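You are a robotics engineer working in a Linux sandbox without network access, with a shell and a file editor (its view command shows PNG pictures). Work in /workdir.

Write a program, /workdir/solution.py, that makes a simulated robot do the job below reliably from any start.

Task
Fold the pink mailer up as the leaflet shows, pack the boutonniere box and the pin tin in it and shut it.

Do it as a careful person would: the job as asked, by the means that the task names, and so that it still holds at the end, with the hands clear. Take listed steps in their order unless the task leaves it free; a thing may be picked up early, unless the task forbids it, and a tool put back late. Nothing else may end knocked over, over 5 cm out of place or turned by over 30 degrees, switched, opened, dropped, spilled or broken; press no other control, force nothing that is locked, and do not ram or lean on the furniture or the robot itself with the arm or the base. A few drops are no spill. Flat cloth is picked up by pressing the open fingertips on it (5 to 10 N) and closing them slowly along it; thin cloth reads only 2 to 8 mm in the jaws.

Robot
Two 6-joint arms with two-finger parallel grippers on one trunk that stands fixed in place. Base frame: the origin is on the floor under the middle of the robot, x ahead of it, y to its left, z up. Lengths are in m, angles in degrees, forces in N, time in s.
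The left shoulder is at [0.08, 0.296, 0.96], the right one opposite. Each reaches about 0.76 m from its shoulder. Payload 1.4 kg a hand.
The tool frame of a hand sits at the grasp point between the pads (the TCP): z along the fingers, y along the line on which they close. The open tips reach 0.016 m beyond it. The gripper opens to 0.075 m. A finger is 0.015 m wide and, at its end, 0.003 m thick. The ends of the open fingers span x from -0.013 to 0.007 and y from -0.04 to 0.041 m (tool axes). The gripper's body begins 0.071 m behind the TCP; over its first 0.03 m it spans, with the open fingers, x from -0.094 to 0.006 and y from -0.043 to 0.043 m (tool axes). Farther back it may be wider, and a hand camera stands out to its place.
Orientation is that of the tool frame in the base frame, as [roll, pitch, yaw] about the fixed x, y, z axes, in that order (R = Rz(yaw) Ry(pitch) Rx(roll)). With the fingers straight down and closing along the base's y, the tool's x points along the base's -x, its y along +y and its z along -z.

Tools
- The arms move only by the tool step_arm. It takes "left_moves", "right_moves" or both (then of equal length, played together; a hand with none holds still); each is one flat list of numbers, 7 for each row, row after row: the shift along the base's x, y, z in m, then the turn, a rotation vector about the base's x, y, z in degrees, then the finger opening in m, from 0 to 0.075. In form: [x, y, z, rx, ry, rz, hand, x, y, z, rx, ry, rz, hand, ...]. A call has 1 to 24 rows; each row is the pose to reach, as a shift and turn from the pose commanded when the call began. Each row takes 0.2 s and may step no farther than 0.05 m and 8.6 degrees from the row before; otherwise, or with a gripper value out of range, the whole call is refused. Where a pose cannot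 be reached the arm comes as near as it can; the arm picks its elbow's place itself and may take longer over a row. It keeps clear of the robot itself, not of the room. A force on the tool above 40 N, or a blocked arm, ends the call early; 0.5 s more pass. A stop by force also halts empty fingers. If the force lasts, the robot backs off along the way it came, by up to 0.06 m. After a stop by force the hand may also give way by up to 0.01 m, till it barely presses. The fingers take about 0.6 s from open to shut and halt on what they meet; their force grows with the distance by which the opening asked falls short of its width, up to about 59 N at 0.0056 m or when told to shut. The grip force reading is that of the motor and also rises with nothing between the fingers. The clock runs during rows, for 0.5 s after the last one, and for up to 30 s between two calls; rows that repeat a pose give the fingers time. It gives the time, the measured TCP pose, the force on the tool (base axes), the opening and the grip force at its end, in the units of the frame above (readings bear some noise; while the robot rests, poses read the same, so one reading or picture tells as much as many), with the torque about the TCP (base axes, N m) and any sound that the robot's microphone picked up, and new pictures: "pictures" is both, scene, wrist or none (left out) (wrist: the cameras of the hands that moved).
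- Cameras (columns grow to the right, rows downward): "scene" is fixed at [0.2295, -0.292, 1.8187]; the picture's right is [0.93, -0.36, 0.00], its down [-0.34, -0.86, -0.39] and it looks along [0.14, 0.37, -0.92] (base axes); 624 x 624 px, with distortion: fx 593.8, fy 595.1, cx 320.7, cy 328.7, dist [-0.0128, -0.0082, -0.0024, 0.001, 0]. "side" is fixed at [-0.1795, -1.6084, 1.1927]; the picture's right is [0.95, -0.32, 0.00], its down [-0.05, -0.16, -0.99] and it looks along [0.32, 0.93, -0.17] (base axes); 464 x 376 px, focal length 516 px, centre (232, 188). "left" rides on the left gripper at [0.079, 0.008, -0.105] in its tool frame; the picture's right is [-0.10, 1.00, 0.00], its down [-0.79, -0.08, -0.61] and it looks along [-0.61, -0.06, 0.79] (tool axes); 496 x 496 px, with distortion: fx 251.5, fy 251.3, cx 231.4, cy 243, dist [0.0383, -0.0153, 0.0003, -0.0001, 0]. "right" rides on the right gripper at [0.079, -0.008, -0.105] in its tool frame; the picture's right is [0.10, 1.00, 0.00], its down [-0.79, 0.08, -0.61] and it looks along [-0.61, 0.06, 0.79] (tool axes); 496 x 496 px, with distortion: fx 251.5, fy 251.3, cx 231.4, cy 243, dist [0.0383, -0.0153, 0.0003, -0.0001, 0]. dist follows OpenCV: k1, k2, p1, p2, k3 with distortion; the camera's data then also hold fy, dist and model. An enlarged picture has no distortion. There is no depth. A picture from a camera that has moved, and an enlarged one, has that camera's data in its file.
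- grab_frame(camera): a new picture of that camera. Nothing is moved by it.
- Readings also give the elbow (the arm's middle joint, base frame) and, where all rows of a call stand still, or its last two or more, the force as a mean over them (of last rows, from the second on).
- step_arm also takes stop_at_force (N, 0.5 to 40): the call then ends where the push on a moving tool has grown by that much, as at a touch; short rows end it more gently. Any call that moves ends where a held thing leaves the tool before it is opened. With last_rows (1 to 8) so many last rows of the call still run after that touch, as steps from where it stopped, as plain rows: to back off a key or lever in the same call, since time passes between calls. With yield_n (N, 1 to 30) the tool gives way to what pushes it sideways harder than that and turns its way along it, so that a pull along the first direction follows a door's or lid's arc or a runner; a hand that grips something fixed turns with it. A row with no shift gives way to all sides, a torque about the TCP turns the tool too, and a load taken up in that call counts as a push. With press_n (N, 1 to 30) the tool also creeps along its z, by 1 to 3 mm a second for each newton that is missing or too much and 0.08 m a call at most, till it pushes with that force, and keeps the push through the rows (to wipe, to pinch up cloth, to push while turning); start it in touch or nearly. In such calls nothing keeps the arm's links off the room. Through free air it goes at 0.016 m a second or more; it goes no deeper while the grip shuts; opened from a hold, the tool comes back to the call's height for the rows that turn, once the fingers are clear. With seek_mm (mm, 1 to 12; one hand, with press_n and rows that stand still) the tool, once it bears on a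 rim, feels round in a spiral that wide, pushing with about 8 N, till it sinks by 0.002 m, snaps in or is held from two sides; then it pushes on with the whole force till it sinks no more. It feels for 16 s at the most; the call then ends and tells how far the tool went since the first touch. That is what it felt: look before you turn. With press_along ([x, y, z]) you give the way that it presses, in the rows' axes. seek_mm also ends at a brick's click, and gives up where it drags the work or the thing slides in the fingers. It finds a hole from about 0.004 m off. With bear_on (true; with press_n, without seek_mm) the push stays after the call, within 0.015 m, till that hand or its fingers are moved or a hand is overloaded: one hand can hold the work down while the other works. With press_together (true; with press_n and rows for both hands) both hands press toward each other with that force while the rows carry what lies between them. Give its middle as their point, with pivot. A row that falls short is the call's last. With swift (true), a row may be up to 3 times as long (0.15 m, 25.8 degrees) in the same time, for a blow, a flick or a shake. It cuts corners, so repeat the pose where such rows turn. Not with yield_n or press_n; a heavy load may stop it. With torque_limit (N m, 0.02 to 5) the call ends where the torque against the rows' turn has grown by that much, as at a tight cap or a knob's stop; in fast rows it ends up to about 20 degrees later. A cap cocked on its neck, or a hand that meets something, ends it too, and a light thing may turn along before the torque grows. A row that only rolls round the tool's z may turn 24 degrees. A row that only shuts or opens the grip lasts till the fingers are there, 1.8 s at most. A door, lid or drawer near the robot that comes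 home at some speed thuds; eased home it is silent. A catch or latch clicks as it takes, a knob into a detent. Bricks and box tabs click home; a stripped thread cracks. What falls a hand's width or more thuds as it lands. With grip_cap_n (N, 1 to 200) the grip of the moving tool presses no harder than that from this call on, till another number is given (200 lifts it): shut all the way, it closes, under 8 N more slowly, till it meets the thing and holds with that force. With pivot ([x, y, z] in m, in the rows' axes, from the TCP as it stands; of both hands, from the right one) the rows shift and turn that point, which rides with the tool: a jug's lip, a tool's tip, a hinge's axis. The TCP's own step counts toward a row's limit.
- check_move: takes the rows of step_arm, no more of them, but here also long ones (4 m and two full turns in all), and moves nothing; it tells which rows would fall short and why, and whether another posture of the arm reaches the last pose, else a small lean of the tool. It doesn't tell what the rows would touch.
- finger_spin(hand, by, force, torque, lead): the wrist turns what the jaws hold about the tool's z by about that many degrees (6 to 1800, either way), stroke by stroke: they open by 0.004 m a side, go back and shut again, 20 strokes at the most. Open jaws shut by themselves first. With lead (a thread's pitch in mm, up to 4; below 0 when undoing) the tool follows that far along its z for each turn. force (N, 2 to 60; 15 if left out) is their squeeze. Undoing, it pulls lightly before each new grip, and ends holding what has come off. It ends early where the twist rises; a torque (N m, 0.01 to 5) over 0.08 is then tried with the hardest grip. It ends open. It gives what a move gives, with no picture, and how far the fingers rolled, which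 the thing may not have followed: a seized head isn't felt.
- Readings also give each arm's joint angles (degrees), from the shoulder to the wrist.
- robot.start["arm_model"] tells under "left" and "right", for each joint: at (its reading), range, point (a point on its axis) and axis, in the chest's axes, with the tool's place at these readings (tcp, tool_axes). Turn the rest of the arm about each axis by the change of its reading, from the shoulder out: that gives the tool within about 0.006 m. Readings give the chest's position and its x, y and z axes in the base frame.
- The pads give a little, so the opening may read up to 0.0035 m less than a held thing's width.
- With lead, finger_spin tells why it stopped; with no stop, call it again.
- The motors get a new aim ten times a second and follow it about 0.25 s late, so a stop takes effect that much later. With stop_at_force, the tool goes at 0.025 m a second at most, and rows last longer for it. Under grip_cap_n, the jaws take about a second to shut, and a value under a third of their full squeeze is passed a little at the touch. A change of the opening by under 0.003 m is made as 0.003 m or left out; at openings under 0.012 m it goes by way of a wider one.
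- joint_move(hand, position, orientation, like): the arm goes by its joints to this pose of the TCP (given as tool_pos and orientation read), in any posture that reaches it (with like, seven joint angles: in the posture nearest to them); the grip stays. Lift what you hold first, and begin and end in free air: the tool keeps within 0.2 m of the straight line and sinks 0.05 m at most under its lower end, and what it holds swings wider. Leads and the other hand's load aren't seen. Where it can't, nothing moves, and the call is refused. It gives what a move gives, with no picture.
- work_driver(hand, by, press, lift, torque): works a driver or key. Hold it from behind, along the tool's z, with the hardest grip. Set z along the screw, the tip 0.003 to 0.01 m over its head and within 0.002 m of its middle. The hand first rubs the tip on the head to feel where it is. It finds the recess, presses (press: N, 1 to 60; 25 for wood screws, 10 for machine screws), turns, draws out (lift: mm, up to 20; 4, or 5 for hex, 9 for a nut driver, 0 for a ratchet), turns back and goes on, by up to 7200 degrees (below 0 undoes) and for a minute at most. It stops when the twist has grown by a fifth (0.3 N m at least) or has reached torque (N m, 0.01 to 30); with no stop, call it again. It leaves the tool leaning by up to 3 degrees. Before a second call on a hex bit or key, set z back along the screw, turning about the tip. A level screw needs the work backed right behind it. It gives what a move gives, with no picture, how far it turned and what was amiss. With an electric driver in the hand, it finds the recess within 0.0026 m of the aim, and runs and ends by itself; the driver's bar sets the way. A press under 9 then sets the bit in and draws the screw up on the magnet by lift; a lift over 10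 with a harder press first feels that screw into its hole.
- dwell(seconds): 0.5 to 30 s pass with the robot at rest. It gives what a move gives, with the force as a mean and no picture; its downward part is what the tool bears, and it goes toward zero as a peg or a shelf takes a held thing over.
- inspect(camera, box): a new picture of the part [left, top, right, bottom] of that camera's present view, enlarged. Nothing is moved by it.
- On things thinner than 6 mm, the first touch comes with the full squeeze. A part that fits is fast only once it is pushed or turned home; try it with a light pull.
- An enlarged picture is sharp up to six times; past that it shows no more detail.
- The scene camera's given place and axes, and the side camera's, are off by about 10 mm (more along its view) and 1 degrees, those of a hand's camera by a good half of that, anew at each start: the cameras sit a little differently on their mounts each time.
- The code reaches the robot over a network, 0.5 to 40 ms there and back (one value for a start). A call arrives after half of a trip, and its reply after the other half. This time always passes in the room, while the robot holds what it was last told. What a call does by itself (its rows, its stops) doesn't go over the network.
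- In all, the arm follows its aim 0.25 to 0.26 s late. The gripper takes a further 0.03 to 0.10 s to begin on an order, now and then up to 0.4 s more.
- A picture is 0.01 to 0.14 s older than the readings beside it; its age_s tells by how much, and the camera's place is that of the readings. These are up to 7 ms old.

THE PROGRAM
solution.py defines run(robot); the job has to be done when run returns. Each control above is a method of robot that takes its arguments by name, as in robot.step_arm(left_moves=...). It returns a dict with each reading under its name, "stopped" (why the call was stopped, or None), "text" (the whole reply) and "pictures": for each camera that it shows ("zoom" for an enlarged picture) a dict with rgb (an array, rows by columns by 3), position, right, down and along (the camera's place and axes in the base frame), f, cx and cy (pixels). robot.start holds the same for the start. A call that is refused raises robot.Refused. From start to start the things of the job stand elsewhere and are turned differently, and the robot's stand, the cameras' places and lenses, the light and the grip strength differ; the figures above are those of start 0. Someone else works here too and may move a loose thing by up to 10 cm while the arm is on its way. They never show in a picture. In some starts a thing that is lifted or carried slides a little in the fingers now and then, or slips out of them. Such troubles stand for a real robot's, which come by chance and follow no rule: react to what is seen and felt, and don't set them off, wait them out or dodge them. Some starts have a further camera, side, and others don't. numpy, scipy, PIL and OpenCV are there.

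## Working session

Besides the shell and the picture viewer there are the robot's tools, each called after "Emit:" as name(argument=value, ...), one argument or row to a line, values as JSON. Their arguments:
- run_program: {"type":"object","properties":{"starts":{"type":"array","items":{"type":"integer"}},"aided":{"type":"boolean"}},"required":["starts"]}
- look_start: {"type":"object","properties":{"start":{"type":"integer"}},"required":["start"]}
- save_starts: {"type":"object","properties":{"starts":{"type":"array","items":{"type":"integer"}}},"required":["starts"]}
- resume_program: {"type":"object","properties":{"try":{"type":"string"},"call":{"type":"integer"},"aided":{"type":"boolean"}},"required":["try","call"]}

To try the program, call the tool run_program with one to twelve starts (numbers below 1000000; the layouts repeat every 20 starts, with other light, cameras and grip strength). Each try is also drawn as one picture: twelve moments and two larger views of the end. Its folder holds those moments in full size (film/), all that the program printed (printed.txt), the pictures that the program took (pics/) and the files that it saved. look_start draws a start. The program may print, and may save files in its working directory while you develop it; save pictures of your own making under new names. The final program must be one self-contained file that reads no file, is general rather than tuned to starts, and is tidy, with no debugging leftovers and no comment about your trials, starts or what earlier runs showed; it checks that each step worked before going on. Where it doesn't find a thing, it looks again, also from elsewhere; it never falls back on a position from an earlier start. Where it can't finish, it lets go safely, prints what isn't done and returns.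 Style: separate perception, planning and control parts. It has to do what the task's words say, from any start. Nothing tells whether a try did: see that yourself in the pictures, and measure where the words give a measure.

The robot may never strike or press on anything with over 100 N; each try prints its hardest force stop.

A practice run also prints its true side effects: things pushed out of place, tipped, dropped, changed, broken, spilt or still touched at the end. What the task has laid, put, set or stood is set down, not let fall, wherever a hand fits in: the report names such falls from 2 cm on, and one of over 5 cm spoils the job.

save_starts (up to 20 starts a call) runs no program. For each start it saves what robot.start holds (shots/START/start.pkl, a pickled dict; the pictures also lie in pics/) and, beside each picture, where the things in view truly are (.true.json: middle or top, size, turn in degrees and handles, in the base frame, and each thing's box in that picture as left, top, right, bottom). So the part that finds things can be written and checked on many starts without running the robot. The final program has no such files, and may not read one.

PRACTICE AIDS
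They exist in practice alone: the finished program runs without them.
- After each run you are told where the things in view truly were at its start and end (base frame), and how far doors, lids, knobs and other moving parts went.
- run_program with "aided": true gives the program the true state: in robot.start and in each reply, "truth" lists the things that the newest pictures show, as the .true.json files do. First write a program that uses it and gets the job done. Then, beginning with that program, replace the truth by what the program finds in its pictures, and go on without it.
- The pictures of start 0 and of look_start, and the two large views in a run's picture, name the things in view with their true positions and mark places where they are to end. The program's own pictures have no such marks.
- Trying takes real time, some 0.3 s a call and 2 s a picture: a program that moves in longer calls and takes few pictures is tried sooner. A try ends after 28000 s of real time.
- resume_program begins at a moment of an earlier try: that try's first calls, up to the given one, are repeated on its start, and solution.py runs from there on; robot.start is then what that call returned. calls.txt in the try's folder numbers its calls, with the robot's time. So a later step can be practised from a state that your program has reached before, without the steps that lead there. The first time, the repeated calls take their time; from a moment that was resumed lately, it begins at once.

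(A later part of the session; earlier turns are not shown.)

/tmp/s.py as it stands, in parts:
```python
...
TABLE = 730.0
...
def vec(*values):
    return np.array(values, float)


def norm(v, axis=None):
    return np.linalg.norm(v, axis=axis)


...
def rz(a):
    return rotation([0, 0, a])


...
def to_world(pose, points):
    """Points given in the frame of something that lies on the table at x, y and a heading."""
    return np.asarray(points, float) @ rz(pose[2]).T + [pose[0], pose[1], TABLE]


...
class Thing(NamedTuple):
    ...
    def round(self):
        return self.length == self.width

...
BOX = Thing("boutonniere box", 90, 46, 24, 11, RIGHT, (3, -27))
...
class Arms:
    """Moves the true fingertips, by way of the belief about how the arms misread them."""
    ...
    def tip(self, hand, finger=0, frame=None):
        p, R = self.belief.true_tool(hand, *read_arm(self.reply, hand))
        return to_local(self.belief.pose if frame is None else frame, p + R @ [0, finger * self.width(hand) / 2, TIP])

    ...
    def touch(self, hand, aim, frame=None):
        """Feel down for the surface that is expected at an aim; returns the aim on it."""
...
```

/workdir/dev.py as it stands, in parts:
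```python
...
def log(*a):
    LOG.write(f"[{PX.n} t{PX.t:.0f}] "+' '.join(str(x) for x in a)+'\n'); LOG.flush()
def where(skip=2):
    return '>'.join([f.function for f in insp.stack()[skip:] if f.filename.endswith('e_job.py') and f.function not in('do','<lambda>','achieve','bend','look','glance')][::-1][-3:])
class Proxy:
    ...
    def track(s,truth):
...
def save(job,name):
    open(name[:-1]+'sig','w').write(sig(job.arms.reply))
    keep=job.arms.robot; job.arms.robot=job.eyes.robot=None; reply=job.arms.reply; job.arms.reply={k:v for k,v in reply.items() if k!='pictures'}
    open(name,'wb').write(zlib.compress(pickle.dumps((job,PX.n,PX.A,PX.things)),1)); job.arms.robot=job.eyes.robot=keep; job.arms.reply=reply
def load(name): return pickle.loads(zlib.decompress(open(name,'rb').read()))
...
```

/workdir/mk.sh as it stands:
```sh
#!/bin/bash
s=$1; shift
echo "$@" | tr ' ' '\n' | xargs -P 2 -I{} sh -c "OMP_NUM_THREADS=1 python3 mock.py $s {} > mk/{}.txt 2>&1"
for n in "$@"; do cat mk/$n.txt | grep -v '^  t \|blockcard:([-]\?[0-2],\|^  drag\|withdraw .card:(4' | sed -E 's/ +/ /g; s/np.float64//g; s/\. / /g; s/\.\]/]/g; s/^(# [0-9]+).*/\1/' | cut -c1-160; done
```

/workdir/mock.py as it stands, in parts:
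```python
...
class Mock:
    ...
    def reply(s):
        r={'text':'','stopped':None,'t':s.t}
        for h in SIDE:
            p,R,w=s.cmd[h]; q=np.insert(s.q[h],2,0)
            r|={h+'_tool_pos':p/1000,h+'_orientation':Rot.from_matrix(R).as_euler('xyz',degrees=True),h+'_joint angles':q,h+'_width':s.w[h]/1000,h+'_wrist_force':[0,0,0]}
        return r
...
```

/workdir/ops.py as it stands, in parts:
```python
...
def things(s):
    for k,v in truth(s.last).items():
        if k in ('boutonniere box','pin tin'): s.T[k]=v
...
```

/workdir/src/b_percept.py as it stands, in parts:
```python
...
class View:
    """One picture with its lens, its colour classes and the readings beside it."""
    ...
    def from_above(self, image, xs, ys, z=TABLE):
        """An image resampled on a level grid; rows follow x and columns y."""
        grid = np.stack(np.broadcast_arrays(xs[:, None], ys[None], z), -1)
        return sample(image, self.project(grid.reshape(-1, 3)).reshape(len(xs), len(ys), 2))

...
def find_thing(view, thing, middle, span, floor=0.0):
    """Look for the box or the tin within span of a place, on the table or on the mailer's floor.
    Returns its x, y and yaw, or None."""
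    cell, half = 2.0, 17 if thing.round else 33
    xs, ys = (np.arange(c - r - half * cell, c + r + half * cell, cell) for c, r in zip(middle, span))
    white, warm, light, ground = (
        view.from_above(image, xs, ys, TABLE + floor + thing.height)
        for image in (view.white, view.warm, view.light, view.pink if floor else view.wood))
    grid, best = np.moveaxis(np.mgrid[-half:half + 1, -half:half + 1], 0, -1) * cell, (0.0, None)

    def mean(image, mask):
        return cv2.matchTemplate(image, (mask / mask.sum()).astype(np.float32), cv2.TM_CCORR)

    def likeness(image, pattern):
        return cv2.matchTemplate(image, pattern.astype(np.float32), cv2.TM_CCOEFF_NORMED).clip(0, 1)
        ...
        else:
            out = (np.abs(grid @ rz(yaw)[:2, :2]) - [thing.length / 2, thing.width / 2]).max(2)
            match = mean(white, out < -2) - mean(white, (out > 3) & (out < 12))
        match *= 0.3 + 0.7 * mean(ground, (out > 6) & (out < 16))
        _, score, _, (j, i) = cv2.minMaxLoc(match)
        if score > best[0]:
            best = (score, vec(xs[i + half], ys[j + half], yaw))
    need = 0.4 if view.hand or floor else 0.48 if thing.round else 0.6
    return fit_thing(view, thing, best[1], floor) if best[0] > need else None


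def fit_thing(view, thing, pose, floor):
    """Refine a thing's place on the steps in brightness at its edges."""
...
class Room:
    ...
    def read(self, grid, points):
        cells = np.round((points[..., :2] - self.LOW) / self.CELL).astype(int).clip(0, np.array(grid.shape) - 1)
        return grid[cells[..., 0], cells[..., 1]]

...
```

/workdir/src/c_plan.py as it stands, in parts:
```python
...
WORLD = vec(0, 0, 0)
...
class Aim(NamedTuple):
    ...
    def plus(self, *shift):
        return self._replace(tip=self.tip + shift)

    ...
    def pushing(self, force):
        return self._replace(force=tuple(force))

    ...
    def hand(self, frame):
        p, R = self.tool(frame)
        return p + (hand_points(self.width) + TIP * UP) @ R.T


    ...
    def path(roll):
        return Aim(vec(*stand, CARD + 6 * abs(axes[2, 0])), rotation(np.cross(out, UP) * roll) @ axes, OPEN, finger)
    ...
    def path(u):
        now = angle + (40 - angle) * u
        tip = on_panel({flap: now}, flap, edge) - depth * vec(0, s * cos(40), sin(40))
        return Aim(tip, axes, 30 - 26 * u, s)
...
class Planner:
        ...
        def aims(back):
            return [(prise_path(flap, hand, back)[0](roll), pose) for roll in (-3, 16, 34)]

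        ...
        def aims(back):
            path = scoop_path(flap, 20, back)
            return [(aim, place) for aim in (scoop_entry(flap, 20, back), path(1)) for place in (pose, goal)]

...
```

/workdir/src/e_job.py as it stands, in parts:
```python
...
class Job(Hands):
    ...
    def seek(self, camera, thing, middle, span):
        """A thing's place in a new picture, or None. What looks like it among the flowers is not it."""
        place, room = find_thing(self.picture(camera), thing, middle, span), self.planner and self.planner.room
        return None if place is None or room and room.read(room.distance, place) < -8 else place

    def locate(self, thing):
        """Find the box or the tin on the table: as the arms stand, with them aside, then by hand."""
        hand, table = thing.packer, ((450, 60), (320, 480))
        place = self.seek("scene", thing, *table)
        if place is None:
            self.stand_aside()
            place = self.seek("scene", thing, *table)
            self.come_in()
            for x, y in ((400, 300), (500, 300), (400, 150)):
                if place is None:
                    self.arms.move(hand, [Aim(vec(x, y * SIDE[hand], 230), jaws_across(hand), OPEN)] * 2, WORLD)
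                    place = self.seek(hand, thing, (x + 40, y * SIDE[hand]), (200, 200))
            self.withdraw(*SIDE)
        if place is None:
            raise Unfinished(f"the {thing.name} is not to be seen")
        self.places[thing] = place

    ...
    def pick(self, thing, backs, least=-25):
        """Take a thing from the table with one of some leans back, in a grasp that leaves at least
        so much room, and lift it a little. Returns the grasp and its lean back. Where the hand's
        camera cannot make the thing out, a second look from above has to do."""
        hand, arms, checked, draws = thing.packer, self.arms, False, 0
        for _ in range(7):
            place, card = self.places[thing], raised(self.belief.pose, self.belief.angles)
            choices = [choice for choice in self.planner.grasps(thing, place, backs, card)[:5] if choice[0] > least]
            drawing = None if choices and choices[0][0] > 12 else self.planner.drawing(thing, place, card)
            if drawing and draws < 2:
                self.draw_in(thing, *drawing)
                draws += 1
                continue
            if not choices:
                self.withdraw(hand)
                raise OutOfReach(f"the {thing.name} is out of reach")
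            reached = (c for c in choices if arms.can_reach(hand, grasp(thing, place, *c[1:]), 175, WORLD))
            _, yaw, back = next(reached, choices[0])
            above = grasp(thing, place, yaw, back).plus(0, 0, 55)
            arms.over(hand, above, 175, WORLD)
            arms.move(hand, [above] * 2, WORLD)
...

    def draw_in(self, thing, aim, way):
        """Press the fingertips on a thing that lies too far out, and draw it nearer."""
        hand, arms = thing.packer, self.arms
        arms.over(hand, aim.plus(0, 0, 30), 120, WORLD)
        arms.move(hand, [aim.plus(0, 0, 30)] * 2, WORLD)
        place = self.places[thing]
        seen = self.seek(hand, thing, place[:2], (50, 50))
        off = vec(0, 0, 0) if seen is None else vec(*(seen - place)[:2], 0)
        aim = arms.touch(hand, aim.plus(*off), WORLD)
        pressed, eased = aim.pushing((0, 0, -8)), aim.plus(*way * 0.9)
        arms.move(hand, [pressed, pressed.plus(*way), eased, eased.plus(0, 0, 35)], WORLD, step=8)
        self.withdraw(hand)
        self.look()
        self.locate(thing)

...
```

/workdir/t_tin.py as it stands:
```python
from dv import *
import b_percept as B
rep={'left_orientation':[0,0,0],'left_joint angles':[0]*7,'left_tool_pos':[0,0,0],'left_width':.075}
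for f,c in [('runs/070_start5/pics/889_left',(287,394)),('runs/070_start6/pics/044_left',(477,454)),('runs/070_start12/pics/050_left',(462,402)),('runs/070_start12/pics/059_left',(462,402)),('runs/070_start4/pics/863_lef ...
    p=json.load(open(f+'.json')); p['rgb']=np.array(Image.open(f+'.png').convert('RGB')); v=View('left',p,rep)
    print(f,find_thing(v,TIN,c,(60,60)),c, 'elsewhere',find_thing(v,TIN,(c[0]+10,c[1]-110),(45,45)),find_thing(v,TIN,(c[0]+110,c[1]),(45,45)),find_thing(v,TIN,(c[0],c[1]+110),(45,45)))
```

```bash
cd /workdir; cat ed.py; python3 - <<'E'
import re
p='src/b_percept.py'; s=open(p).read()
old=s[s.index("    white, warm, light, ground = (\n"):s.index("    return fit_thing(view, thing, best[1], floor)")]
new='''    white, warm, ground = (view.from_above(image, xs, ys, TABLE + floor + thing.height)
                           for image in (view.white, view.warm, view.pink if floor else view.wood))
    grid, best = np.moveaxis(np.mgrid[-half:half + 1, -half:half + 1], 0, -1) * cell, (0.0, None)

    def mean(image, mask):
        return cv2.matchTemplate(image, (mask / mask.sum()).astype(np.float32), cv2.TM_CCORR)

    for yaw in [0] if thing.round else range(-90, 90, 6):
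        if thing.round:
            out = norm(grid, 2) - thing.width / 2
            match = cv2.matchTemplate(warm, (out > 0).astype(np.float32), cv2.TM_CCOEFF_NORMED).clip(0, 1)
            match *= 1 - mean(warm.clip(0, 1), out < -4)
            if floor:  # the box beside it has as little colour, but is brighter
                match *= 1 - mean(white, out < -6)
        else:
            out = (np.abs(grid @ rz(yaw)[:2, :2]) - [thing.length / 2, thing.width / 2]).max(2)
            match = mean(white, out < -2) - mean(white, (out > 3) & (out < 12))
        match *= 0.3 + 0.7 * mean(ground, (out > 6) & (out < 16))
        _, score, _, (j, i) = cv2.minMaxLoc(match)
        if score > best[0]:
            best = (score, vec(xs[i + half], ys[j + half], yaw))
    need = 0.4 if view.hand or floor else 0.67 if thing.round else 0.6
'''
open(p,'w').write(s.replace(old,new))
E
cat > solution.py <<'E'
import sys
sys.path.insert(0,'/workdir')
import dev
def run(robot):
    mv0=dev.Arms.move
    def move(s,hand,aims,frame=None,**k):
        mv0(s,hand,aims,frame,**k)
        if 'draw_in' in dev.where():
            r=dev.PX.r.grab_frame(camera=hand); dev.PX.track(r['truth'])
            r=dev.PX.r.grab_frame(camera='scene'); dev.PX.track(r['truth'])
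            dev.log('T',hand[0],aims[-1].tip,dev.to_world(s.belief.pose,s.tip(hand)[None])[0].round(1),'F',dev.np.round(s.reply[hand+'_wrist_force'],1),dev.PX.things.get(dev.BOX.name))
    dev.Arms.move=move
    dev.run(robot,upto=1)
E
python3 t_tin.py; python3 - <<'E'
from PIL import Image
ims=[Image.open(f'/workdir/runs/078_start41/pics/{n}.png').convert('RGB').resize((496,496)) for n in ('021_right','045_right')]
W=Image.new('RGB',(992,496))
for i,m in enumerate(ims): W.paste(m,(496*i,0))
W.save('/workdir/v/a.png')
E
```

```text
"""usage: from ed import rep"""
import glob
def rep(old,new,n=1):
    hits=[(p,open(p).read()) for p in sorted(glob.glob('/workdir/src/*.py'))]; hits=[(p,s) for p,s in hits if old in s]
    c=sum(s.count(old) for _,s in hits); assert c==n or (n==0 and c>0),(c,old[:70])
    for p,s in hits: open(p,'w').write(s.replace(old,new))
def cut(a,b,new):
    """replace from the start of a up to (not including) b"""
    hits=[(p,open(p).read()) for p in sorted(glob.glob('/workdir/src/*.py'))]; hits=[(p,s) for p,s in hits if a in s]
    assert len(hits)==1 and hits[0][1].count(a)==1,(len(hits),a); p,s=hits[0]; i=s.index(a); j=s.index(b,i+len(a)) if b else len(s); open(p,'w').write(s[:i]+new+s[j:])
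runs/070_start5/pics/889_left [289. 381.   0.] (287, 394) elsewhere None None None
runs/070_start6/pics/044_left [475.  451.5   0. ] (477, 454) elsewhere None None None
runs/070_start12/pics/050_left None (462, 402) elsewhere None None None
runs/070_start12/pics/059_left None (462, 402) elsewhere None None None
runs/070_start4/pics/863_left [561.5 334.5   0. ] (562, 340) elsewhere None None None
```

View /workdir/v/a.png

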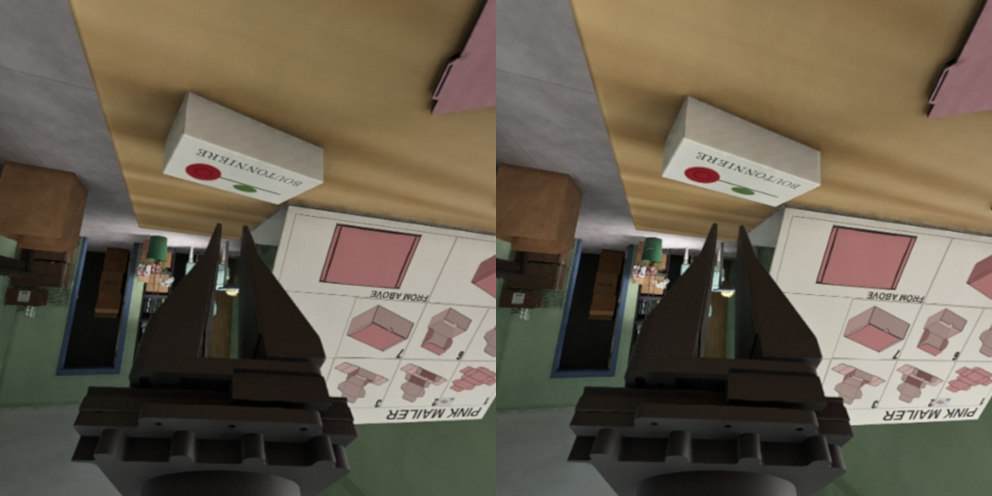

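Emit:
run_program(
  starts=[41],
  aided=true,
)

```text
start 41: the program ran to its end; ended at 138 s after 124 calls; force stops 0; side effects: none; picture: runs/079_start41/film.png
truly, at the start (base frame, m): pink mailer middle [0.412, 0.027, 0.731], turned -53.0 degrees; boutonniere box middle [0.647, -0.196, 0.742], turned -101.0 degrees; pink mailer inside top [0.416, 0.03, 0.733], turned -53.0 degrees; pin tin middle [0.508, 0.418, 0.739], turned -42.0 degrees; pink mailer left wall top middle [0.317, 0.152, 0.731], turned to 0.0 degrees (shut 90.0, open 0.0); pink mailer left inner wall middle [0.296, 0.18, 0.731], turned to 0.0 degrees (shut 90.0, open 0.0); pink mailer left outer wall middle [0.339, 0.124, 0.731], turned to -0.0 degrees (shut 90.0, open 0.0); pink mailer left back ear middle [0.415, 0.168, 0.731], turned to 0.0 degrees (shut 90.0, open 0.0); pink mailer left lid wing middle [0.491, 0.215, 0.731], turned to 0.0 degrees (shut 90.0, open 0.0); pink mailer left front ear middle [0.276, 0.062, 0.731], turned to -0.0 degrees (shut 90.0, open 0.0); pink mailer back wall middle [0.483, 0.082, 0.731], turned to -0.0 degrees (shut 90.0, open 0.0); pink mailer lid middle [0.552, 0.135, 0.731], turned to -0.0 degrees (shut 90.0, open 0.0); pink mailer front wall middle [0.342, -0.026, 0.731], turned to 0.0 degrees (shut 90.0, open 0.0); short cream rose middle [0.386, 0.483, 0.808], turned -90.0 degrees; short cream rose middle [0.296, 0.483, 0.808], turned -90.0 degrees; pink mailer tuck flap middle [0.619, 0.186, 0.731], turned to -0.0 degrees (shut 90.0, open 0.0)
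truly, at the end (base frame, m): pink mailer middle [0.373, -0.024, 0.732], turned -93.0 degrees; boutonniere box middle [0.565, -0.238, 0.742], turned 178.0 degrees; pink mailer inside top [0.377, -0.024, 0.733], turned -93.0 degrees; pin tin middle [0.508, 0.418, 0.739], turned -42.0 degrees; pink mailer right inner wall middle [0.365, -0.216, 0.732], turned to 0.1 degrees (shut 90.0, open 0.0); pink mailer left inner wall middle [0.382, 0.168, 0.732], turned to -0.1 degrees (shut 90.0, open 0.0); pink mailer right wall top middle [0.366, -0.181, 0.732], turned to 0.1 degrees (shut 90.0, open 0.0); pink mailer left wall top middle [0.38, 0.133, 0.732], turned to -0.1 degrees (shut 90.0, open 0.0); pink mailer right outer wall middle [0.368, -0.145, 0.732], turned to 0.5 degrees (shut 90.0, open 0.0); pink mailer left outer wall middle [0.379, 0.097, 0.732], turned to 0.1 degrees (shut 90.0, open 0.0); pink mailer right back ear middle [0.456, -0.138, 0.732], turned to 0.7 degrees (shut 90.0, open 0.0); pink mailer right front ear middle [0.281, -0.13, 0.732], turned to 0.9 degrees (shut 90.0, open 0.0); pink mailer left front ear middle [0.291, 0.09, 0.732], turned to 0.0 degrees (shut 90.0, open 0.0); pink mailer left back ear middle [0.466, 0.082, 0.732], turned to 0.6 degrees (shut 90.0, open 0.0); short cream rose middle [0.386, 0.483, 0.808], turned -90.0 degrees; pink mailer right lid wing middle [0.545, -0.133, 0.732], turned to 0.6 degrees (shut 90.0, open 0.0)
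truly, parts that move: pink mailer left wall top turns from 90 (shut) to 0 (open) degrees: 0 at the start, -0.1 to 0 on the way, -0.1 at the end; pink mailer left inner wall turns from 90 (shut) to 0 (open) degrees: 0 at the start, -0.1 to 0 on the way, -0.1 at the end; pink mailer left outer wall turns from 90 (shut) to 0 (open) degrees: -0 at the start, -0 to 0.1 on the way, 0.1 at the end; pink mailer left back ear turns from 90 (shut) to 0 (open) degrees: 0 at the start, 0 to 0.6 on the way, 0.6 at the end; pink mailer left lid wing turns from 90 (shut) to 0 (open) degrees: 0 at the start, 0 to 39.5 on the way, 19.2 at the end; pink mailer left front ear turns from 90 (shut) to 0 (open) degrees: -0 at the start, -0 to -0 on the way, 0 at the end; pink mailer back wall turns from 90 (shut) to 0 (open) degrees: -0 at the start, -0.1 to 0.1 on the way, 0.1 at the end; pink mailer lid turns from 90 (shut) to 0 (open) degrees: -0 at the start, -0.1 to -0 on the way, -0.1 at the end
ok [369.2 -21.2  -2.1] d[-4.1  2.8  0.5] lW=19(38?!)
```

```bash
cd /workdir; head -40 runs/079_start41/log.txt | cut -c1-200; sed -n '/^class Arms/,/def follow/p' src/d_control.py
```

```text
[0 t0] ===== 0 find the mailer
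[3 t4] look survey s [99] [404.9  29.8  37.3] d[-7.1  2.8  0.3]  cpu0.0
[11 t22] find survey bou None [ 644.  -190.5   79. ] true [ 647. -196. -101.   12.]
[11 t22] find survey pin None [502. 420.   0.] true [508. 418. -42.   9.]
[14 t22] look survey slr [99, 98, 99] [408.5  28.6  37.8] d[-3.8  1.2  0.4]  cpu0.2
[14 t22] ===== 1 slide the mailer before the robot
[16 t34] T r [ 642.4 -198.9   57.9] [ 644.1 -197.9  788.5] F [-3.7 -1.   1.1] [ 647. -196. -101.   12.]
[17 t34] find pick>draw_in>seek bou right [ 634.5 -196.    72. ] true [ 647. -196. -101.   12.]
[18 t36] T r [ 632.9 -204.4   36.9] [ 633.3 -204.2  765.8] F [ 2.4  0.7 -0.8] [ 647. -196. -101.   12.]
[19 t36] T r [ 632.9 -204.4   36.9] [ 631.1 -205.4  763.4] F [ 2.6  0.6 -0.8] [ 647. -196. -101.   12.]
[20 t37] T r [ 632.9 -204.4   36.9] [ 632.4 -203.8  765.6] F [-0.5 -0.2 -1.2] [ 647. -196. -101.   12.]
[21 t38] T r [ 632.9 -204.4   36.9] [ 635.2 -204.9  768.5] F [-2.1  0.6 -0.6] [ 647. -196. -101.   12.]
[22 t39] T r [ 632.9 -204.4   32.9] [ 635.8 -204.   767.8] F [-2.1  0.6  0.9] [ 647. -196. -101.   12.]
[23 t40] T r [ 632.9 -204.4   30.4] [ 635.4 -204.4  765.1] F [-0.4 -0.2  0.9] [ 647. -196. -101.   12.]
[24 t40] T r [ 632.9 -204.4   28.9] [ 634.7 -203.9  763.6] F [-2.1 -0.2  1.3] [ 647. -196. -101.   12.]
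[25 t41] T r [ 632.9 -204.4   27.4] [ 635.2 -204.3  762.1] F [-0.2 -0.9  1.2] [ 647. -196. -101.   12.]
[26 t42] T r [ 632.9 -204.4   25.9] [ 634.7 -204.4  759.7] F [-1.9 -0.1  0.4] [ 647. -196. -101.   12.]
[27 t43] T r [ 632.9 -204.4   24.4] [ 635.2 -204.   759.3] F [-0.3 -0.6  1. ] [ 647. -196. -101.   12.]
[28 t43] T r [ 632.9 -204.4   22.9] [ 634.8 -204.1  757.7] F [ 0.5 -0.1  1.4] [ 647. -196. -101.   12.]
[29 t44] T r [ 632.9 -204.4   21.4] [ 635.2 -204.4  756.9] F [0.2 0.  1.2] [ 647. -196. -101.   12.]
[30 t45] T r [ 632.9 -204.4   19.9] [ 635.6 -204.3  756.5] F [-0.7  0.4  2. ] [ 648. -196. -101.   12.]
[31 t46] T r [ 632.9 -204.4   18.4] [ 636.4 -203.9  755.9] F [-2.1 -0.5  3.2] [ 649. -195. -101.   12.]
[31 t46] touch park>pick>draw_in r [ 632.9 -204.4   27.9] tip [  37.3 -323.5   25.9] F [-2.1, -0.5, 3.2]
[32 t51] T r [ 566.8 -218.3   60.4] [ 569.7 -218.1  792.6] F [ 1.7 -0.3 -2.5] [ 575. -210. -101.   12.]
[34 t54] look park>pick>draw_in s [100] [408.6  28.6  37.9] d[-3.6  1.1  0.5]  cpu0.1
[35 t54] find draw_in>locate>seek bou None [ 572. -206.   79.] true [ 575. -210. -101.   12.]
[39 t58] find position>park>pick bou right [ 572.5 -205.5   80. ] true [ 575. -210. -101.   12.]
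[46 t67] jaws position>park>pick r 30 15 -> 45.5 
[52 t75] jaws position>park>set_down r 54 200 -> 54.5 
[57 t87] look prise>act>approach l [99] [408.7  29.4  38. ] d[-3.6  1.9  0.5]  cpu0.1
[64 t93] touch position>prise>act l [187.   63.5   6.7] tip [187.3  65.    6.3] F [-5.5, -0.7, 8.5]
[73 t106] look position>prise sl [95, 100] [408.7  28.8  37.5] d[-4.   1.8  0.4] lW=17 cpu0.3
[77 t117] look drag>scoop>approach l [97] [408.6  29.9  37.6] d[-4.2  2.8  0.5] lW=17 cpu0.1
[82 t124] jaws position>drag>scoop l 0 25 -> 2.0 
[84 t129] look position>drag s [100] [372.  -13.6  -0.5] d[-3.9  2.5  0.5] lW=38 cpu0.2
[85 t131] jaws position>drag l 8 200 -> 8.3 
[90 t138] look position>drag slr [100, 99, 98] [369.2 -21.2  -2.1] d[-4.1  2.8  0.5] lW=19(38?!) cpu0.6
[91 t138] find position>seek bou None [ 562.  -231.    -1.5] true [ 565. -238.  178.   12.]
[92 t138] find position>seek pin None [500.5 421.    0. ] true [508. 418. -42.   9.]
[92 t138] ===== 2 lift the lid
class Arms:
    """Moves the true fingertips, by way of the belief about how the arms misread them."""

    def __init__(self, robot, belief):
        self.robot, self.belief, self.reply, self.heard = robot, belief, robot.start, ""
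        self.sent = {hand: (*read_arm(self.reply, hand)[1:], min(OPEN, self.width(hand))) for hand in SIDE}
        self.trail = {hand: [self.sent[hand]] for hand in SIDE}

    # ---- readings

    def width(self, hand):
        return self.reply[hand + "_width"] * 1000

    def upward_force(self, hand):
        return self.reply[hand + "_wrist_force"][2]

    def tip(self, hand, finger=0, frame=None):
        p, R = self.belief.true_tool(hand, *read_arm(self.reply, hand))
        return to_local(self.belief.pose if frame is None else frame, p + R @ [0, finger * self.width(hand) / 2, TIP])

    def here(self, hand):
        """The present pose as an aim."""
        R = self.belief.true_tool(hand, *read_arm(self.reply, hand))[1]
        return Aim(self.tip(hand), rz(-self.belief.pose[2]) @ R, self.sent[hand][2])

    # ---- rows

    def row_for(self, hand, aim, frame=None):
        """What to command so that the fingers truly get there and push with the aim's force."""
        frame = self.belief.pose if frame is None else frame
        chain = self.belief.chains[hand]
        q, p, R = self.belief.command(hand, *aim.tool(frame), read_arm(self.reply, hand)[0])
        if any(aim.force):
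            pad = p + R @ [0, aim.finger * aim.width / 2, TIP]
            p, R = chain.shifted(q, chain.give(q, pad, rz(frame[2]) @ aim.force), p, R)
        return p, rotation(rotvec(R)), aim.width if aim.jaws is None else aim.jaws

    def _numbers(self, hand, rows):
        p0, R0, _ = self.sent[hand]
        return [float(x) for p, R, width in rows
                for x in (*(p - p0) / 1000, *rotvec(R @ R0.T), np.clip(width, 0, OPEN) / 1000)]

    def _record(self, hand, rows):
        """Keep the way that a hand came, with its loops cut out."""
        trail = self.trail[hand]
        for row in rows:
            again = [i for i, old in enumerate(trail) if norm(old[0] - row[0]) < 3 and apart(old, row) < 4]
            trail[again[0] if again else len(trail):] = [row]

    def _call(self, rows, options):
        """One call of the robot. Returns how many of its rows were played, and what ended it early."""
        moves = {hand + "_moves": self._numbers(hand, part) for hand, part in rows.items()}
        try:
            self.reply = self.robot.step_arm(**moves, **options)
        except self.robot.Refused as why:
            raise Blocked(str(why)) from why
        self.heard += self.reply.get("heard") or ""
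        early = re.search(r"(?:stopped in|can:) row (\d+)", self.reply["text"])
        count = len(next(iter(rows.values())))
        count = min(count, int(early.group(1))) if early else count
        for hand, part in rows.items():
            self._record(hand, part[:count])
            self.sent[hand] = part[count - 1]
        for hand in SIDE if self.reply["stopped"] else rows if early else ():
            self.resync(hand)
        return count, str(self.reply["stopped"] or ("short" if early else ""))

    def play(self, ways, step=40.0, turn=8.0, picture=False, **options):
        """Play each hand's rows together. A row that falls short is left out. A stop also takes
        the push off a hand that holds still, so that is put back."""
        still = {hand: self.sent[hand] for hand in SIDE if hand not in ways}
        rows = {hand: [row for a, b in zip([self.sent[hand], *way], way) for row in between(a, b, step, turn)]
                for hand, way in ways.items()}
        count = max(map(len, rows.values()))
        rows = {hand: part + part[-1:] * (count - len(part)) for hand, part in rows.items()}
        done, mishaps = 0, 0
        while done < count:
            shot = {"pictures": "wrist"} if picture and done + 24 >= count else {}
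            played, why = self._call({hand: part[done:done + 24] for hand, part in rows.items()}, options | shot)
            done += played
            if not why:
                continue
            mishaps += 1
            for hand, row in still.items() if self.reply["stopped"] else ():
                self._call({hand: between(self.sent[hand], row, 15, 5)}, {})
            off = max(apart(self.sent[hand], part[done - 1]) for hand, part in rows.items())
            if "force" in why or "block" in why or mishaps > 6 or off > 60:
                raise Blocked(why)
            if done < count or "left the tool" in why:
                done = min(done, count - 1)
                leads = {hand: between(self.sent[hand], part[done], 45, 8) for hand, part in rows.items()}
                lead = max(map(len, leads.values()))
                rows = {hand: leads[hand] + [part[done]] * (lead - len(leads[hand])) + part[done + 1:]
                        for hand, part in rows.items()}
                done, count = 0, lead + count - done - 1

    def can_reach(self, hand, aim, height, frame):
        rows = self.way_over(hand, aim, height, frame)
        try:
            return "fall short" not in self.robot.check_move(**{hand + "_moves": self._numbers(hand, rows)})["text"]
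        except self.robot.Refused:
            return False

    # ---- motions

    def resync(self, hand):
        """Count further moves from where the arm has got to, which takes out its lag."""
        self.sent[hand] = (*read_arm(self.reply, hand)[1:], self.sent[hand][2])

    def move(self, hand, aims, frame=None, **options):
        self.play({hand: [self.row_for(hand, aim, frame) for aim in aims]}, **options)

    def wait(self, seconds):
        self.reply = self.robot.dwell(seconds=seconds)
        self.heard += self.reply.get("heard") or ""

    def jaws(self, hand, width, cap=200):
        """Open or shut the jaws and wait till they stand. Returns the opening."""
        row = (*self.sent[hand][:2], width)
        self.play({hand: [row] * 4}, grip_cap_n=cap)
        for _ in range(4):
            before = self.width(hand)
            if abs(before - width) < 1:
                break
            self.play({hand: [row]})
            if abs(self.width(hand) - before) < 0.25:
                break
        return self.width(hand)

    def settle(self, hand, aim, frame=None):
        """Bring the tip to rest on an aim in free air."""
        self.move(hand, [aim], frame, step=8)
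        for _ in range(3):
            if np.abs(aim.tip - self.tip(hand, aim.finger, frame)).max() < 0.8:
                break
            self.resync(hand)
            self.move(hand, [aim], frame, step=8)
        if norm(aim.tip - self.tip(hand, aim.finger, frame)) > 8:
            raise Blocked("something is in the way")

    def aloft(self, hand, aim, height, frame=None):
        """The row for a place above an aim, turned toward an easy posture and drawn toward the
        shoulder as far as the arm needs."""
        chain, (p, R, width) = self.belief.chains[hand], self.row_for(hand, aim.level(max(height, aim.tip[2])), frame)
        spin, away = rotvec(jaws_along(hand, 20, 25) @ R.T), chain.away(p)
        rows = ((p - away * d, rotation(spin * u) @ R, width) for d in (0, 25, 50) for u in np.linspace(0, 1, 8))
        return next((row for row in rows if chain.slack(*row[:2]) > 6), (p, R, width))

    def way_over(self, hand, aim, height, frame=None):
        """Rows that reach an aim from above, crossing no lower than height. A wide turn goes the
        way round that the joints allow."""
        now, chain = self.here(hand), self.belief.chains[hand]
        first = self.aloft(hand, now, height) if now.tip[2] < height - 5 else self.sent[hand]
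        last, middle = self.aloft(hand, aim, height, frame), []
        if norm(rotvec(last[1] @ first[1].T)) > 110:
            halfway = (chain.inverse(*first[:2])[0] + chain.inverse(*last[:2])[0]) / 2
            middle = [((first[0] + last[0]) / 2, chain.forward(halfway)[1], last[2])]
        return [first, *middle, last, self.row_for(hand, aim, frame)]

    def over(self, hand, aim, height=150.0, frame=None):
        self.play({hand: self.way_over(hand, aim, height, frame)})
        self.resync(hand)

    def touch(self, hand, aim, frame=None):
        """Feel down for the surface that is expected at an aim; returns the aim on it."""
        self.settle(hand, aim.plus(0, 0, 9), frame)
        self.move(hand, [aim.plus(0, 0, 5)], frame, step=4)
        free = self.upward_force(hand)
        for drop in np.arange(2.5, -10, -1.5):
            self.move(hand, [aim.plus(0, 0, drop)], frame)
            if self.upward_force(hand) > min(free, 2) + 4.5:
                break
        return aim.level(np.clip(self.tip(hand, aim.finger)[2], aim.tip[2] - 5, aim.tip[2] + 4) - 0.5)

    def follow(self, hand, path, stations, most=32.0, gain=0.85, lead=(0, 0, 0)):
```

```bash
cd /workdir; ls runs/079_start41/pics | grep png | sed -n 18,26p; python3 - <<'E'
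from dv import *
rep={'right_orientation':[0,0,0],'right_joint angles':[0]*7,'right_tool_pos':[0,0,0],'right_width':.075}
fs=['runs/078_start41/pics/021_right','runs/078_start41/pics/045_right']+[f[:-4] for f in sorted(glob.glob('runs/079_start41/pics/02*_right.png'))[:3]]
for f in fs:
    p=json.load(open(f+'.json')); p['rgb']=np.array(Image.open(f+'.png').convert('RGB')); v=View('right',p,rep)
    print(f,v.position,find_thing(v,BOX,(644,-190),(50,50)))
E
```

```text
012_right.png
015_zoom.png
016_left.png
017_zoom.png
021_right.png
022_scene.png
023_right.png
025_right.png
026_scene.png
runs/078_start41/pics/021_right [ 513.7 -235.5  828.8] [ 659.  -192.5   79.5]
runs/078_start41/pics/045_right [ 513.3 -237.7  829. ] [ 659.5 -191.5   79.5]
runs/079_start41/pics/021_right [ 515.1 -235.6  829.9] [ 659.  -192.5   79.5]
runs/079_start41/pics/023_right [ 515.1 -235.6  829.9] [ 659.  -192.5   79.5]
runs/079_start41/pics/025_right [ 504.1 -240.9  808.4] [ 641.  -213.5   -9.5]
```

```bash
cd /workdir; ls runs/079_start41/pics | grep right.png | sed -n 8,28p | tr '\n' ' '; python3 - <<'E'
from PIL import Image
import glob
fs=sorted(glob.glob('/workdir/runs/079_start41/pics/*_right.png'))
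fs=[f for f in fs if 21<int(f[-13:-10])<72]
print(fs[-4:])
W=Image.new('RGB',(1200,400))
for i,f in enumerate([fs[4],fs[-3],fs[-2]]): W.paste(Image.open(f).convert('RGB').crop((110,110,360,360)).resize((400,400)),(400*i,0))
W.save('/workdir/v/a.png')
E
```

```text
021_right.png 023_right.png 025_right.png 028_right.png 031_right.png 034_right.png 037_right.png 040_right.png 043_right.png 046_right.png 049_right.png 052_right.png 055_right.png 058_right.png 061_right.png 064_right.png 067_right.png 075_right.png ['/workdir/runs/079_start41/pics/058_right.png', '/workdir/runs/079_start41/pics/061_right.png', '/workdir/runs/079_start41/pics/064_right.png', '/workdir/runs/079_start41/pics/067_right.png']
```

View /workdir/v/a.png

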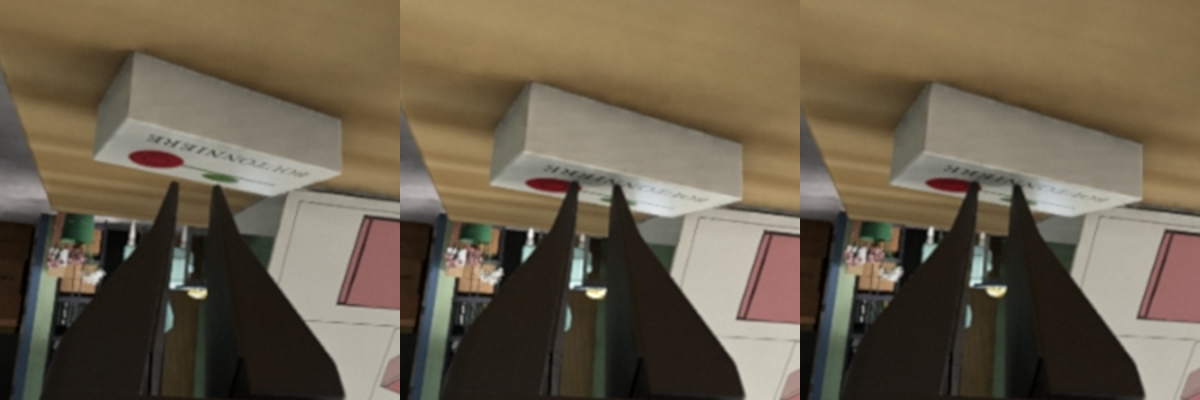

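```bash
cd /workdir; cp solution.py dv_draw.py; cat > solution.py <<'E'
def run(robot):
    s=robot.start
    print(s['right_tool_pos'],s['right_orientation'],s['right_wrist_force'],s['right_joint angles'],s['text'][:300])
    robot.grab_frame(camera='right')
E
python3 - <<'E'
import json
p=json.load(open('/workdir/runs/079_start41/pics/064_right.json')); print(p['position'],p['along'])
E
```

```text
[0.5072, -0.2415, 0.7958] [0.9476, 0.2575, -0.1888]
```

Emit:
resume_program(
  try="078_start41",
  call=31,
)

```text
start 41: the program ran to its end; ended at 42 s after 1 calls; force stops 0; side effects: none; picture: runs/080_start41/film.png
truly, at the start (base frame, m): pink mailer middle [0.412, 0.027, 0.731], turned -53.0 degrees; boutonniere box middle [0.647, -0.196, 0.742], turned -101.0 degrees; pink mailer inside top [0.416, 0.03, 0.733], turned -53.0 degrees; pin tin middle [0.508, 0.418, 0.739], turned -42.0 degrees; pink mailer left wall top middle [0.317, 0.152, 0.731], turned to 0.0 degrees (shut 90.0, open 0.0); pink mailer left inner wall middle [0.296, 0.18, 0.731], turned to 0.0 degrees (shut 90.0, open 0.0); pink mailer left outer wall middle [0.339, 0.124, 0.731], turned to -0.0 degrees (shut 90.0, open 0.0); pink mailer left back ear middle [0.415, 0.168, 0.731], turned to 0.0 degrees (shut 90.0, open 0.0); pink mailer left lid wing middle [0.491, 0.215, 0.731], turned to 0.0 degrees (shut 90.0, open 0.0); pink mailer left front ear middle [0.276, 0.062, 0.731], turned to -0.0 degrees (shut 90.0, open 0.0); pink mailer back wall middle [0.483, 0.082, 0.731], turned to -0.0 degrees (shut 90.0, open 0.0); pink mailer lid middle [0.552, 0.135, 0.731], turned to -0.0 degrees (shut 90.0, open 0.0); pink mailer front wall middle [0.342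, -0.026, 0.731], turned to 0.0 degrees (shut 90.0, open 0.0); short cream rose middle [0.386, 0.483, 0.808], turned -90.0 degrees; short cream rose middle [0.296, 0.483, 0.808], turned -90.0 degrees; pink mailer tuck flap middle [0.619, 0.186, 0.731], turned to -0.0 degrees (shut 90.0, open 0.0)
truly, at the end (base frame, m): pink mailer middle [0.412, 0.027, 0.731], turned -53.0 degrees; boutonniere box middle [0.647, -0.196, 0.742], turned -101.0 degrees; pink mailer inside top [0.416, 0.03, 0.733], turned -53.0 degrees; pin tin middle [0.508, 0.418, 0.739], turned -42.0 degrees; pink mailer right inner wall middle [0.529, -0.125, 0.731], turned to 0.0 degrees (shut 90.0, open 0.0); pink mailer right wall top middle [0.508, -0.097, 0.731], turned to 0.0 degrees (shut 90.0, open 0.0); pink mailer right outer wall middle [0.486, -0.069, 0.731], turned to -0.0 degrees (shut 90.0, open 0.0); pink mailer left back ear middle [0.415, 0.168, 0.731], turned to 0.0 degrees (shut 90.0, open 0.0); pink mailer right back ear middle [0.549, -0.007, 0.731], turned to 0.0 degrees (shut 90.0, open 0.0); pink mailer left inner wall middle [0.296, 0.18, 0.731], turned to 0.0 degrees (shut 90.0, open 0.0); pink mailer left wall top middle [0.317, 0.152, 0.731], turned to 0.0 degrees (shut 90.0, open 0.0); pink mailer left lid wing middle [0.491, 0.215, 0.731], turned to 0.0 degrees (shut 90.0, open 0.0); pink mailer left outer wall middle [0.339, 0.124, 0.731], turned to -0.0 degrees (shut 90.0, open 0.0); pink mailer right front ear middle [0.41, -0.113, 0.731], turned to -0.0 degrees (shut 90.0, open 0.0); pink mailer back wall middle [0.483, 0.082, 0.731], turned to -0.0 degrees (shut 90.0, open 0.0); short cream rose middle [0.386, 0.483, 0.808], turned -90.0 degrees
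truly, parts that move: pink mailer left wall top turns from 90 (shut) to 0 (open) degrees: 0 at the start, 0 to 0 on the way, 0 at the end; pink mailer left inner wall turns from 90 (shut) to 0 (open) degrees: 0 at the start, 0 to 0 on the way, 0 at the end; pink mailer left outer wall turns from 90 (shut) to 0 (open) degrees: -0 at the start, -0 to -0 on the way, -0 at the end; pink mailer left back ear turns from 90 (shut) to 0 (open) degrees: 0 at the start, 0 to 0 on the way, 0 at the end; pink mailer left lid wing turns from 90 (shut) to 0 (open) degrees: 0 at the start, 0 to 0 on the way, 0 at the end; pink mailer left front ear turns from 90 (shut) to 0 (open) degrees: -0 at the start, -0 to -0 on the way, -0 at the end; pink mailer back wall turns from 90 (shut) to 0 (open) degrees: -0 at the start, -0 to -0 on the way, -0 at the end; pink mailer lid turns from 90 (shut) to 0 (open) degrees: -0 at the start, -0 to -0 on the way, -0 at the end
[0.6074, -0.2049, 0.7667] [-179.5, 40.9, -167.8] [0.2, -0.2, 0.6] [9.7, 51.5, 0.0, 87.9, -0.3, 88.9, -1.9] t: 42.0
left_tool_pos: [0.3848, 0.2303, 0.9192]
left_orientation: [165.2, 33.5, 80.4]
left_wrist_force: [0.3, -0.5, 0.2]
left_torque: [-0.01, 0.01, 0.02]
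left_width: 0.0749
left_grip_force: 0.1
left_joint angles: [2.2, 3.0, 0.0, 117.8, 46.3, 55.8, -88.9]
left_elbow: [0.0939, 0.2991, 1.2242]
right_to
```

```bash
cd /workdir; ls runs/080_start41/pics | tail -4; f=$(ls runs/080_start41/pics/*_right.json | tail -1); cat $f | tr -d ' \n' | cut -c1-300; python3 - <<'E'
from PIL import Image
import glob
f=sorted(glob.glob('/workdir/runs/080_start41/pics/*_right.png'))[-1]
W=Image.new('RGB',(800,400))
for i,f in enumerate([f,'/workdir/runs/079_start41/pics/064_right.png']): W.paste(Image.open(f).convert('RGB').crop((110,110,360,360)).resize((400,400)),(400*i,0))
W.save('/workdir/v/a.png')
E
```

```text
039_right.json
039_right.png
{"position":[0.4837,-0.2386,0.7935],"right":[-0.2755,0.9588,-0.0699],"down":[0.173,0.1209,0.9775],"along":[0.9456,0.2572,-0.1992],"f":251.5,"cx":231.4,"cy":243.0,"fy":251.3,"dist":[0.0383,-0.0153,0.0003,-0.0001,0],"model":"radial","age_s":0.037}
```

View /workdir/v/a.png

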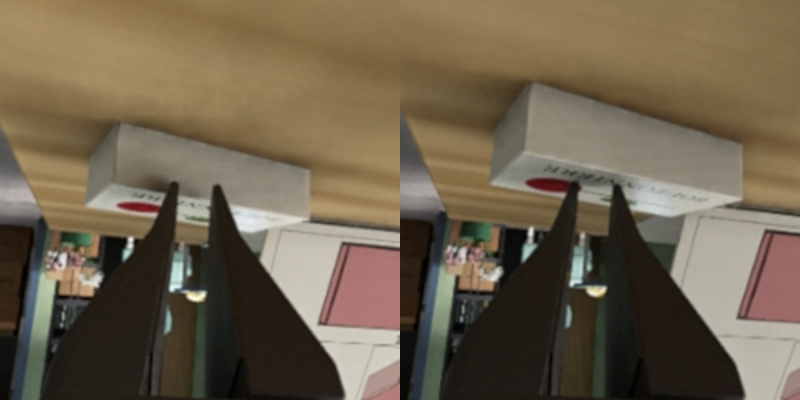

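```bash
cd /workdir; python3 - <<'E'
from ed import *
rep('''        arms.move(hand, [aim.plus(0, 0, 30)] * 2, WORLD)
        place = self.places[thing]
        seen = self.seek(hand, thing, place[:2], (50, 50))
        off = vec(0, 0, 0) if seen is None else vec(*(seen - place)[:2], 0)
        aim = arms.touch(hand, aim.plus(*off), WORLD)
        pressed, eased = aim.pushing((0, 0, -8)), aim.plus(*way * 0.9)
''','''        aim = arms.touch(hand, aim.plus(*unit(way) * -beyond), WORLD)
        pressed, eased = aim.pushing((0, 0, -9)), aim.plus(*way * 0.9)
''')
rep('''    def draw_in(self, thing, aim, way):
        """Press the fingertips on a thing that lies too far out, and draw it nearer."""''','''    def draw_in(self, thing, aim, way, beyond):
        """Press the fingertips on a thing that lies too far out, so far beyond its middle, and draw it nearer."""''')
rep('''        hand, arms, checked, draws = thing.packer, self.arms, False, 0
        for _ in range(7):''','''        hand, arms, checked, draws = thing.packer, self.arms, False, [0, 8, -10]
        for _ in range(8):''')
rep('''            if drawing and draws < 2:
                self.draw_in(thing, *drawing)
                draws += 1
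''','''            if drawing and draws:
                self.draw_in(thing, *drawing, draws.pop(0))
''')
rep("((400, 300), (500, 300), (400, 150))","((400, 300), (310, 300), (500, 300), (400, 150))")
E
grep -n "^def unit" -A3 src/a_models.py; cp dv_draw.py solution.py; sed -i 's/if .draw_in. in dev.where():/if False:/' solution.py
```

```text
(no output)
```

```bash
cd /workdir; grep -n "^def " src/a_models.py | head -30; python3 - <<'E'
from ed import *
rep("aim.plus(*unit(way) * -beyond)","aim.plus(*way / norm(way) * -beyond)")
E
./mk.sh 1 2 2>&1 | tail -5
```

```text
29:def vec(*values):
33:def norm(v, axis=None):
37:def rotation(v):
41:def rotvec(R):
45:def rx(a):
49:def ry(a):
53:def rz(a):
57:def wrap(a, period=360.0):
61:def blend(table, u):
66:def jaws_across(hand, back=0, out=0):
71:def jaws_along(hand, out=0, back=0):
82:def _panels():
118:def lineage(name):
122:def panel_frame(angles, name):
131:def on_panel(angles, name, point):
136:def outside(angles, name):
141:def face_points(name, spacing=12.0):
150:def to_world(pose, points):
155:def to_local(pose, points):
159:def corner_points(name):
166:def card_points(pose, angles):
199:def hand_points(width):
# 2
 right [315 -10 0] [ 660 -223 0] [540 215 0] cpu11
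```

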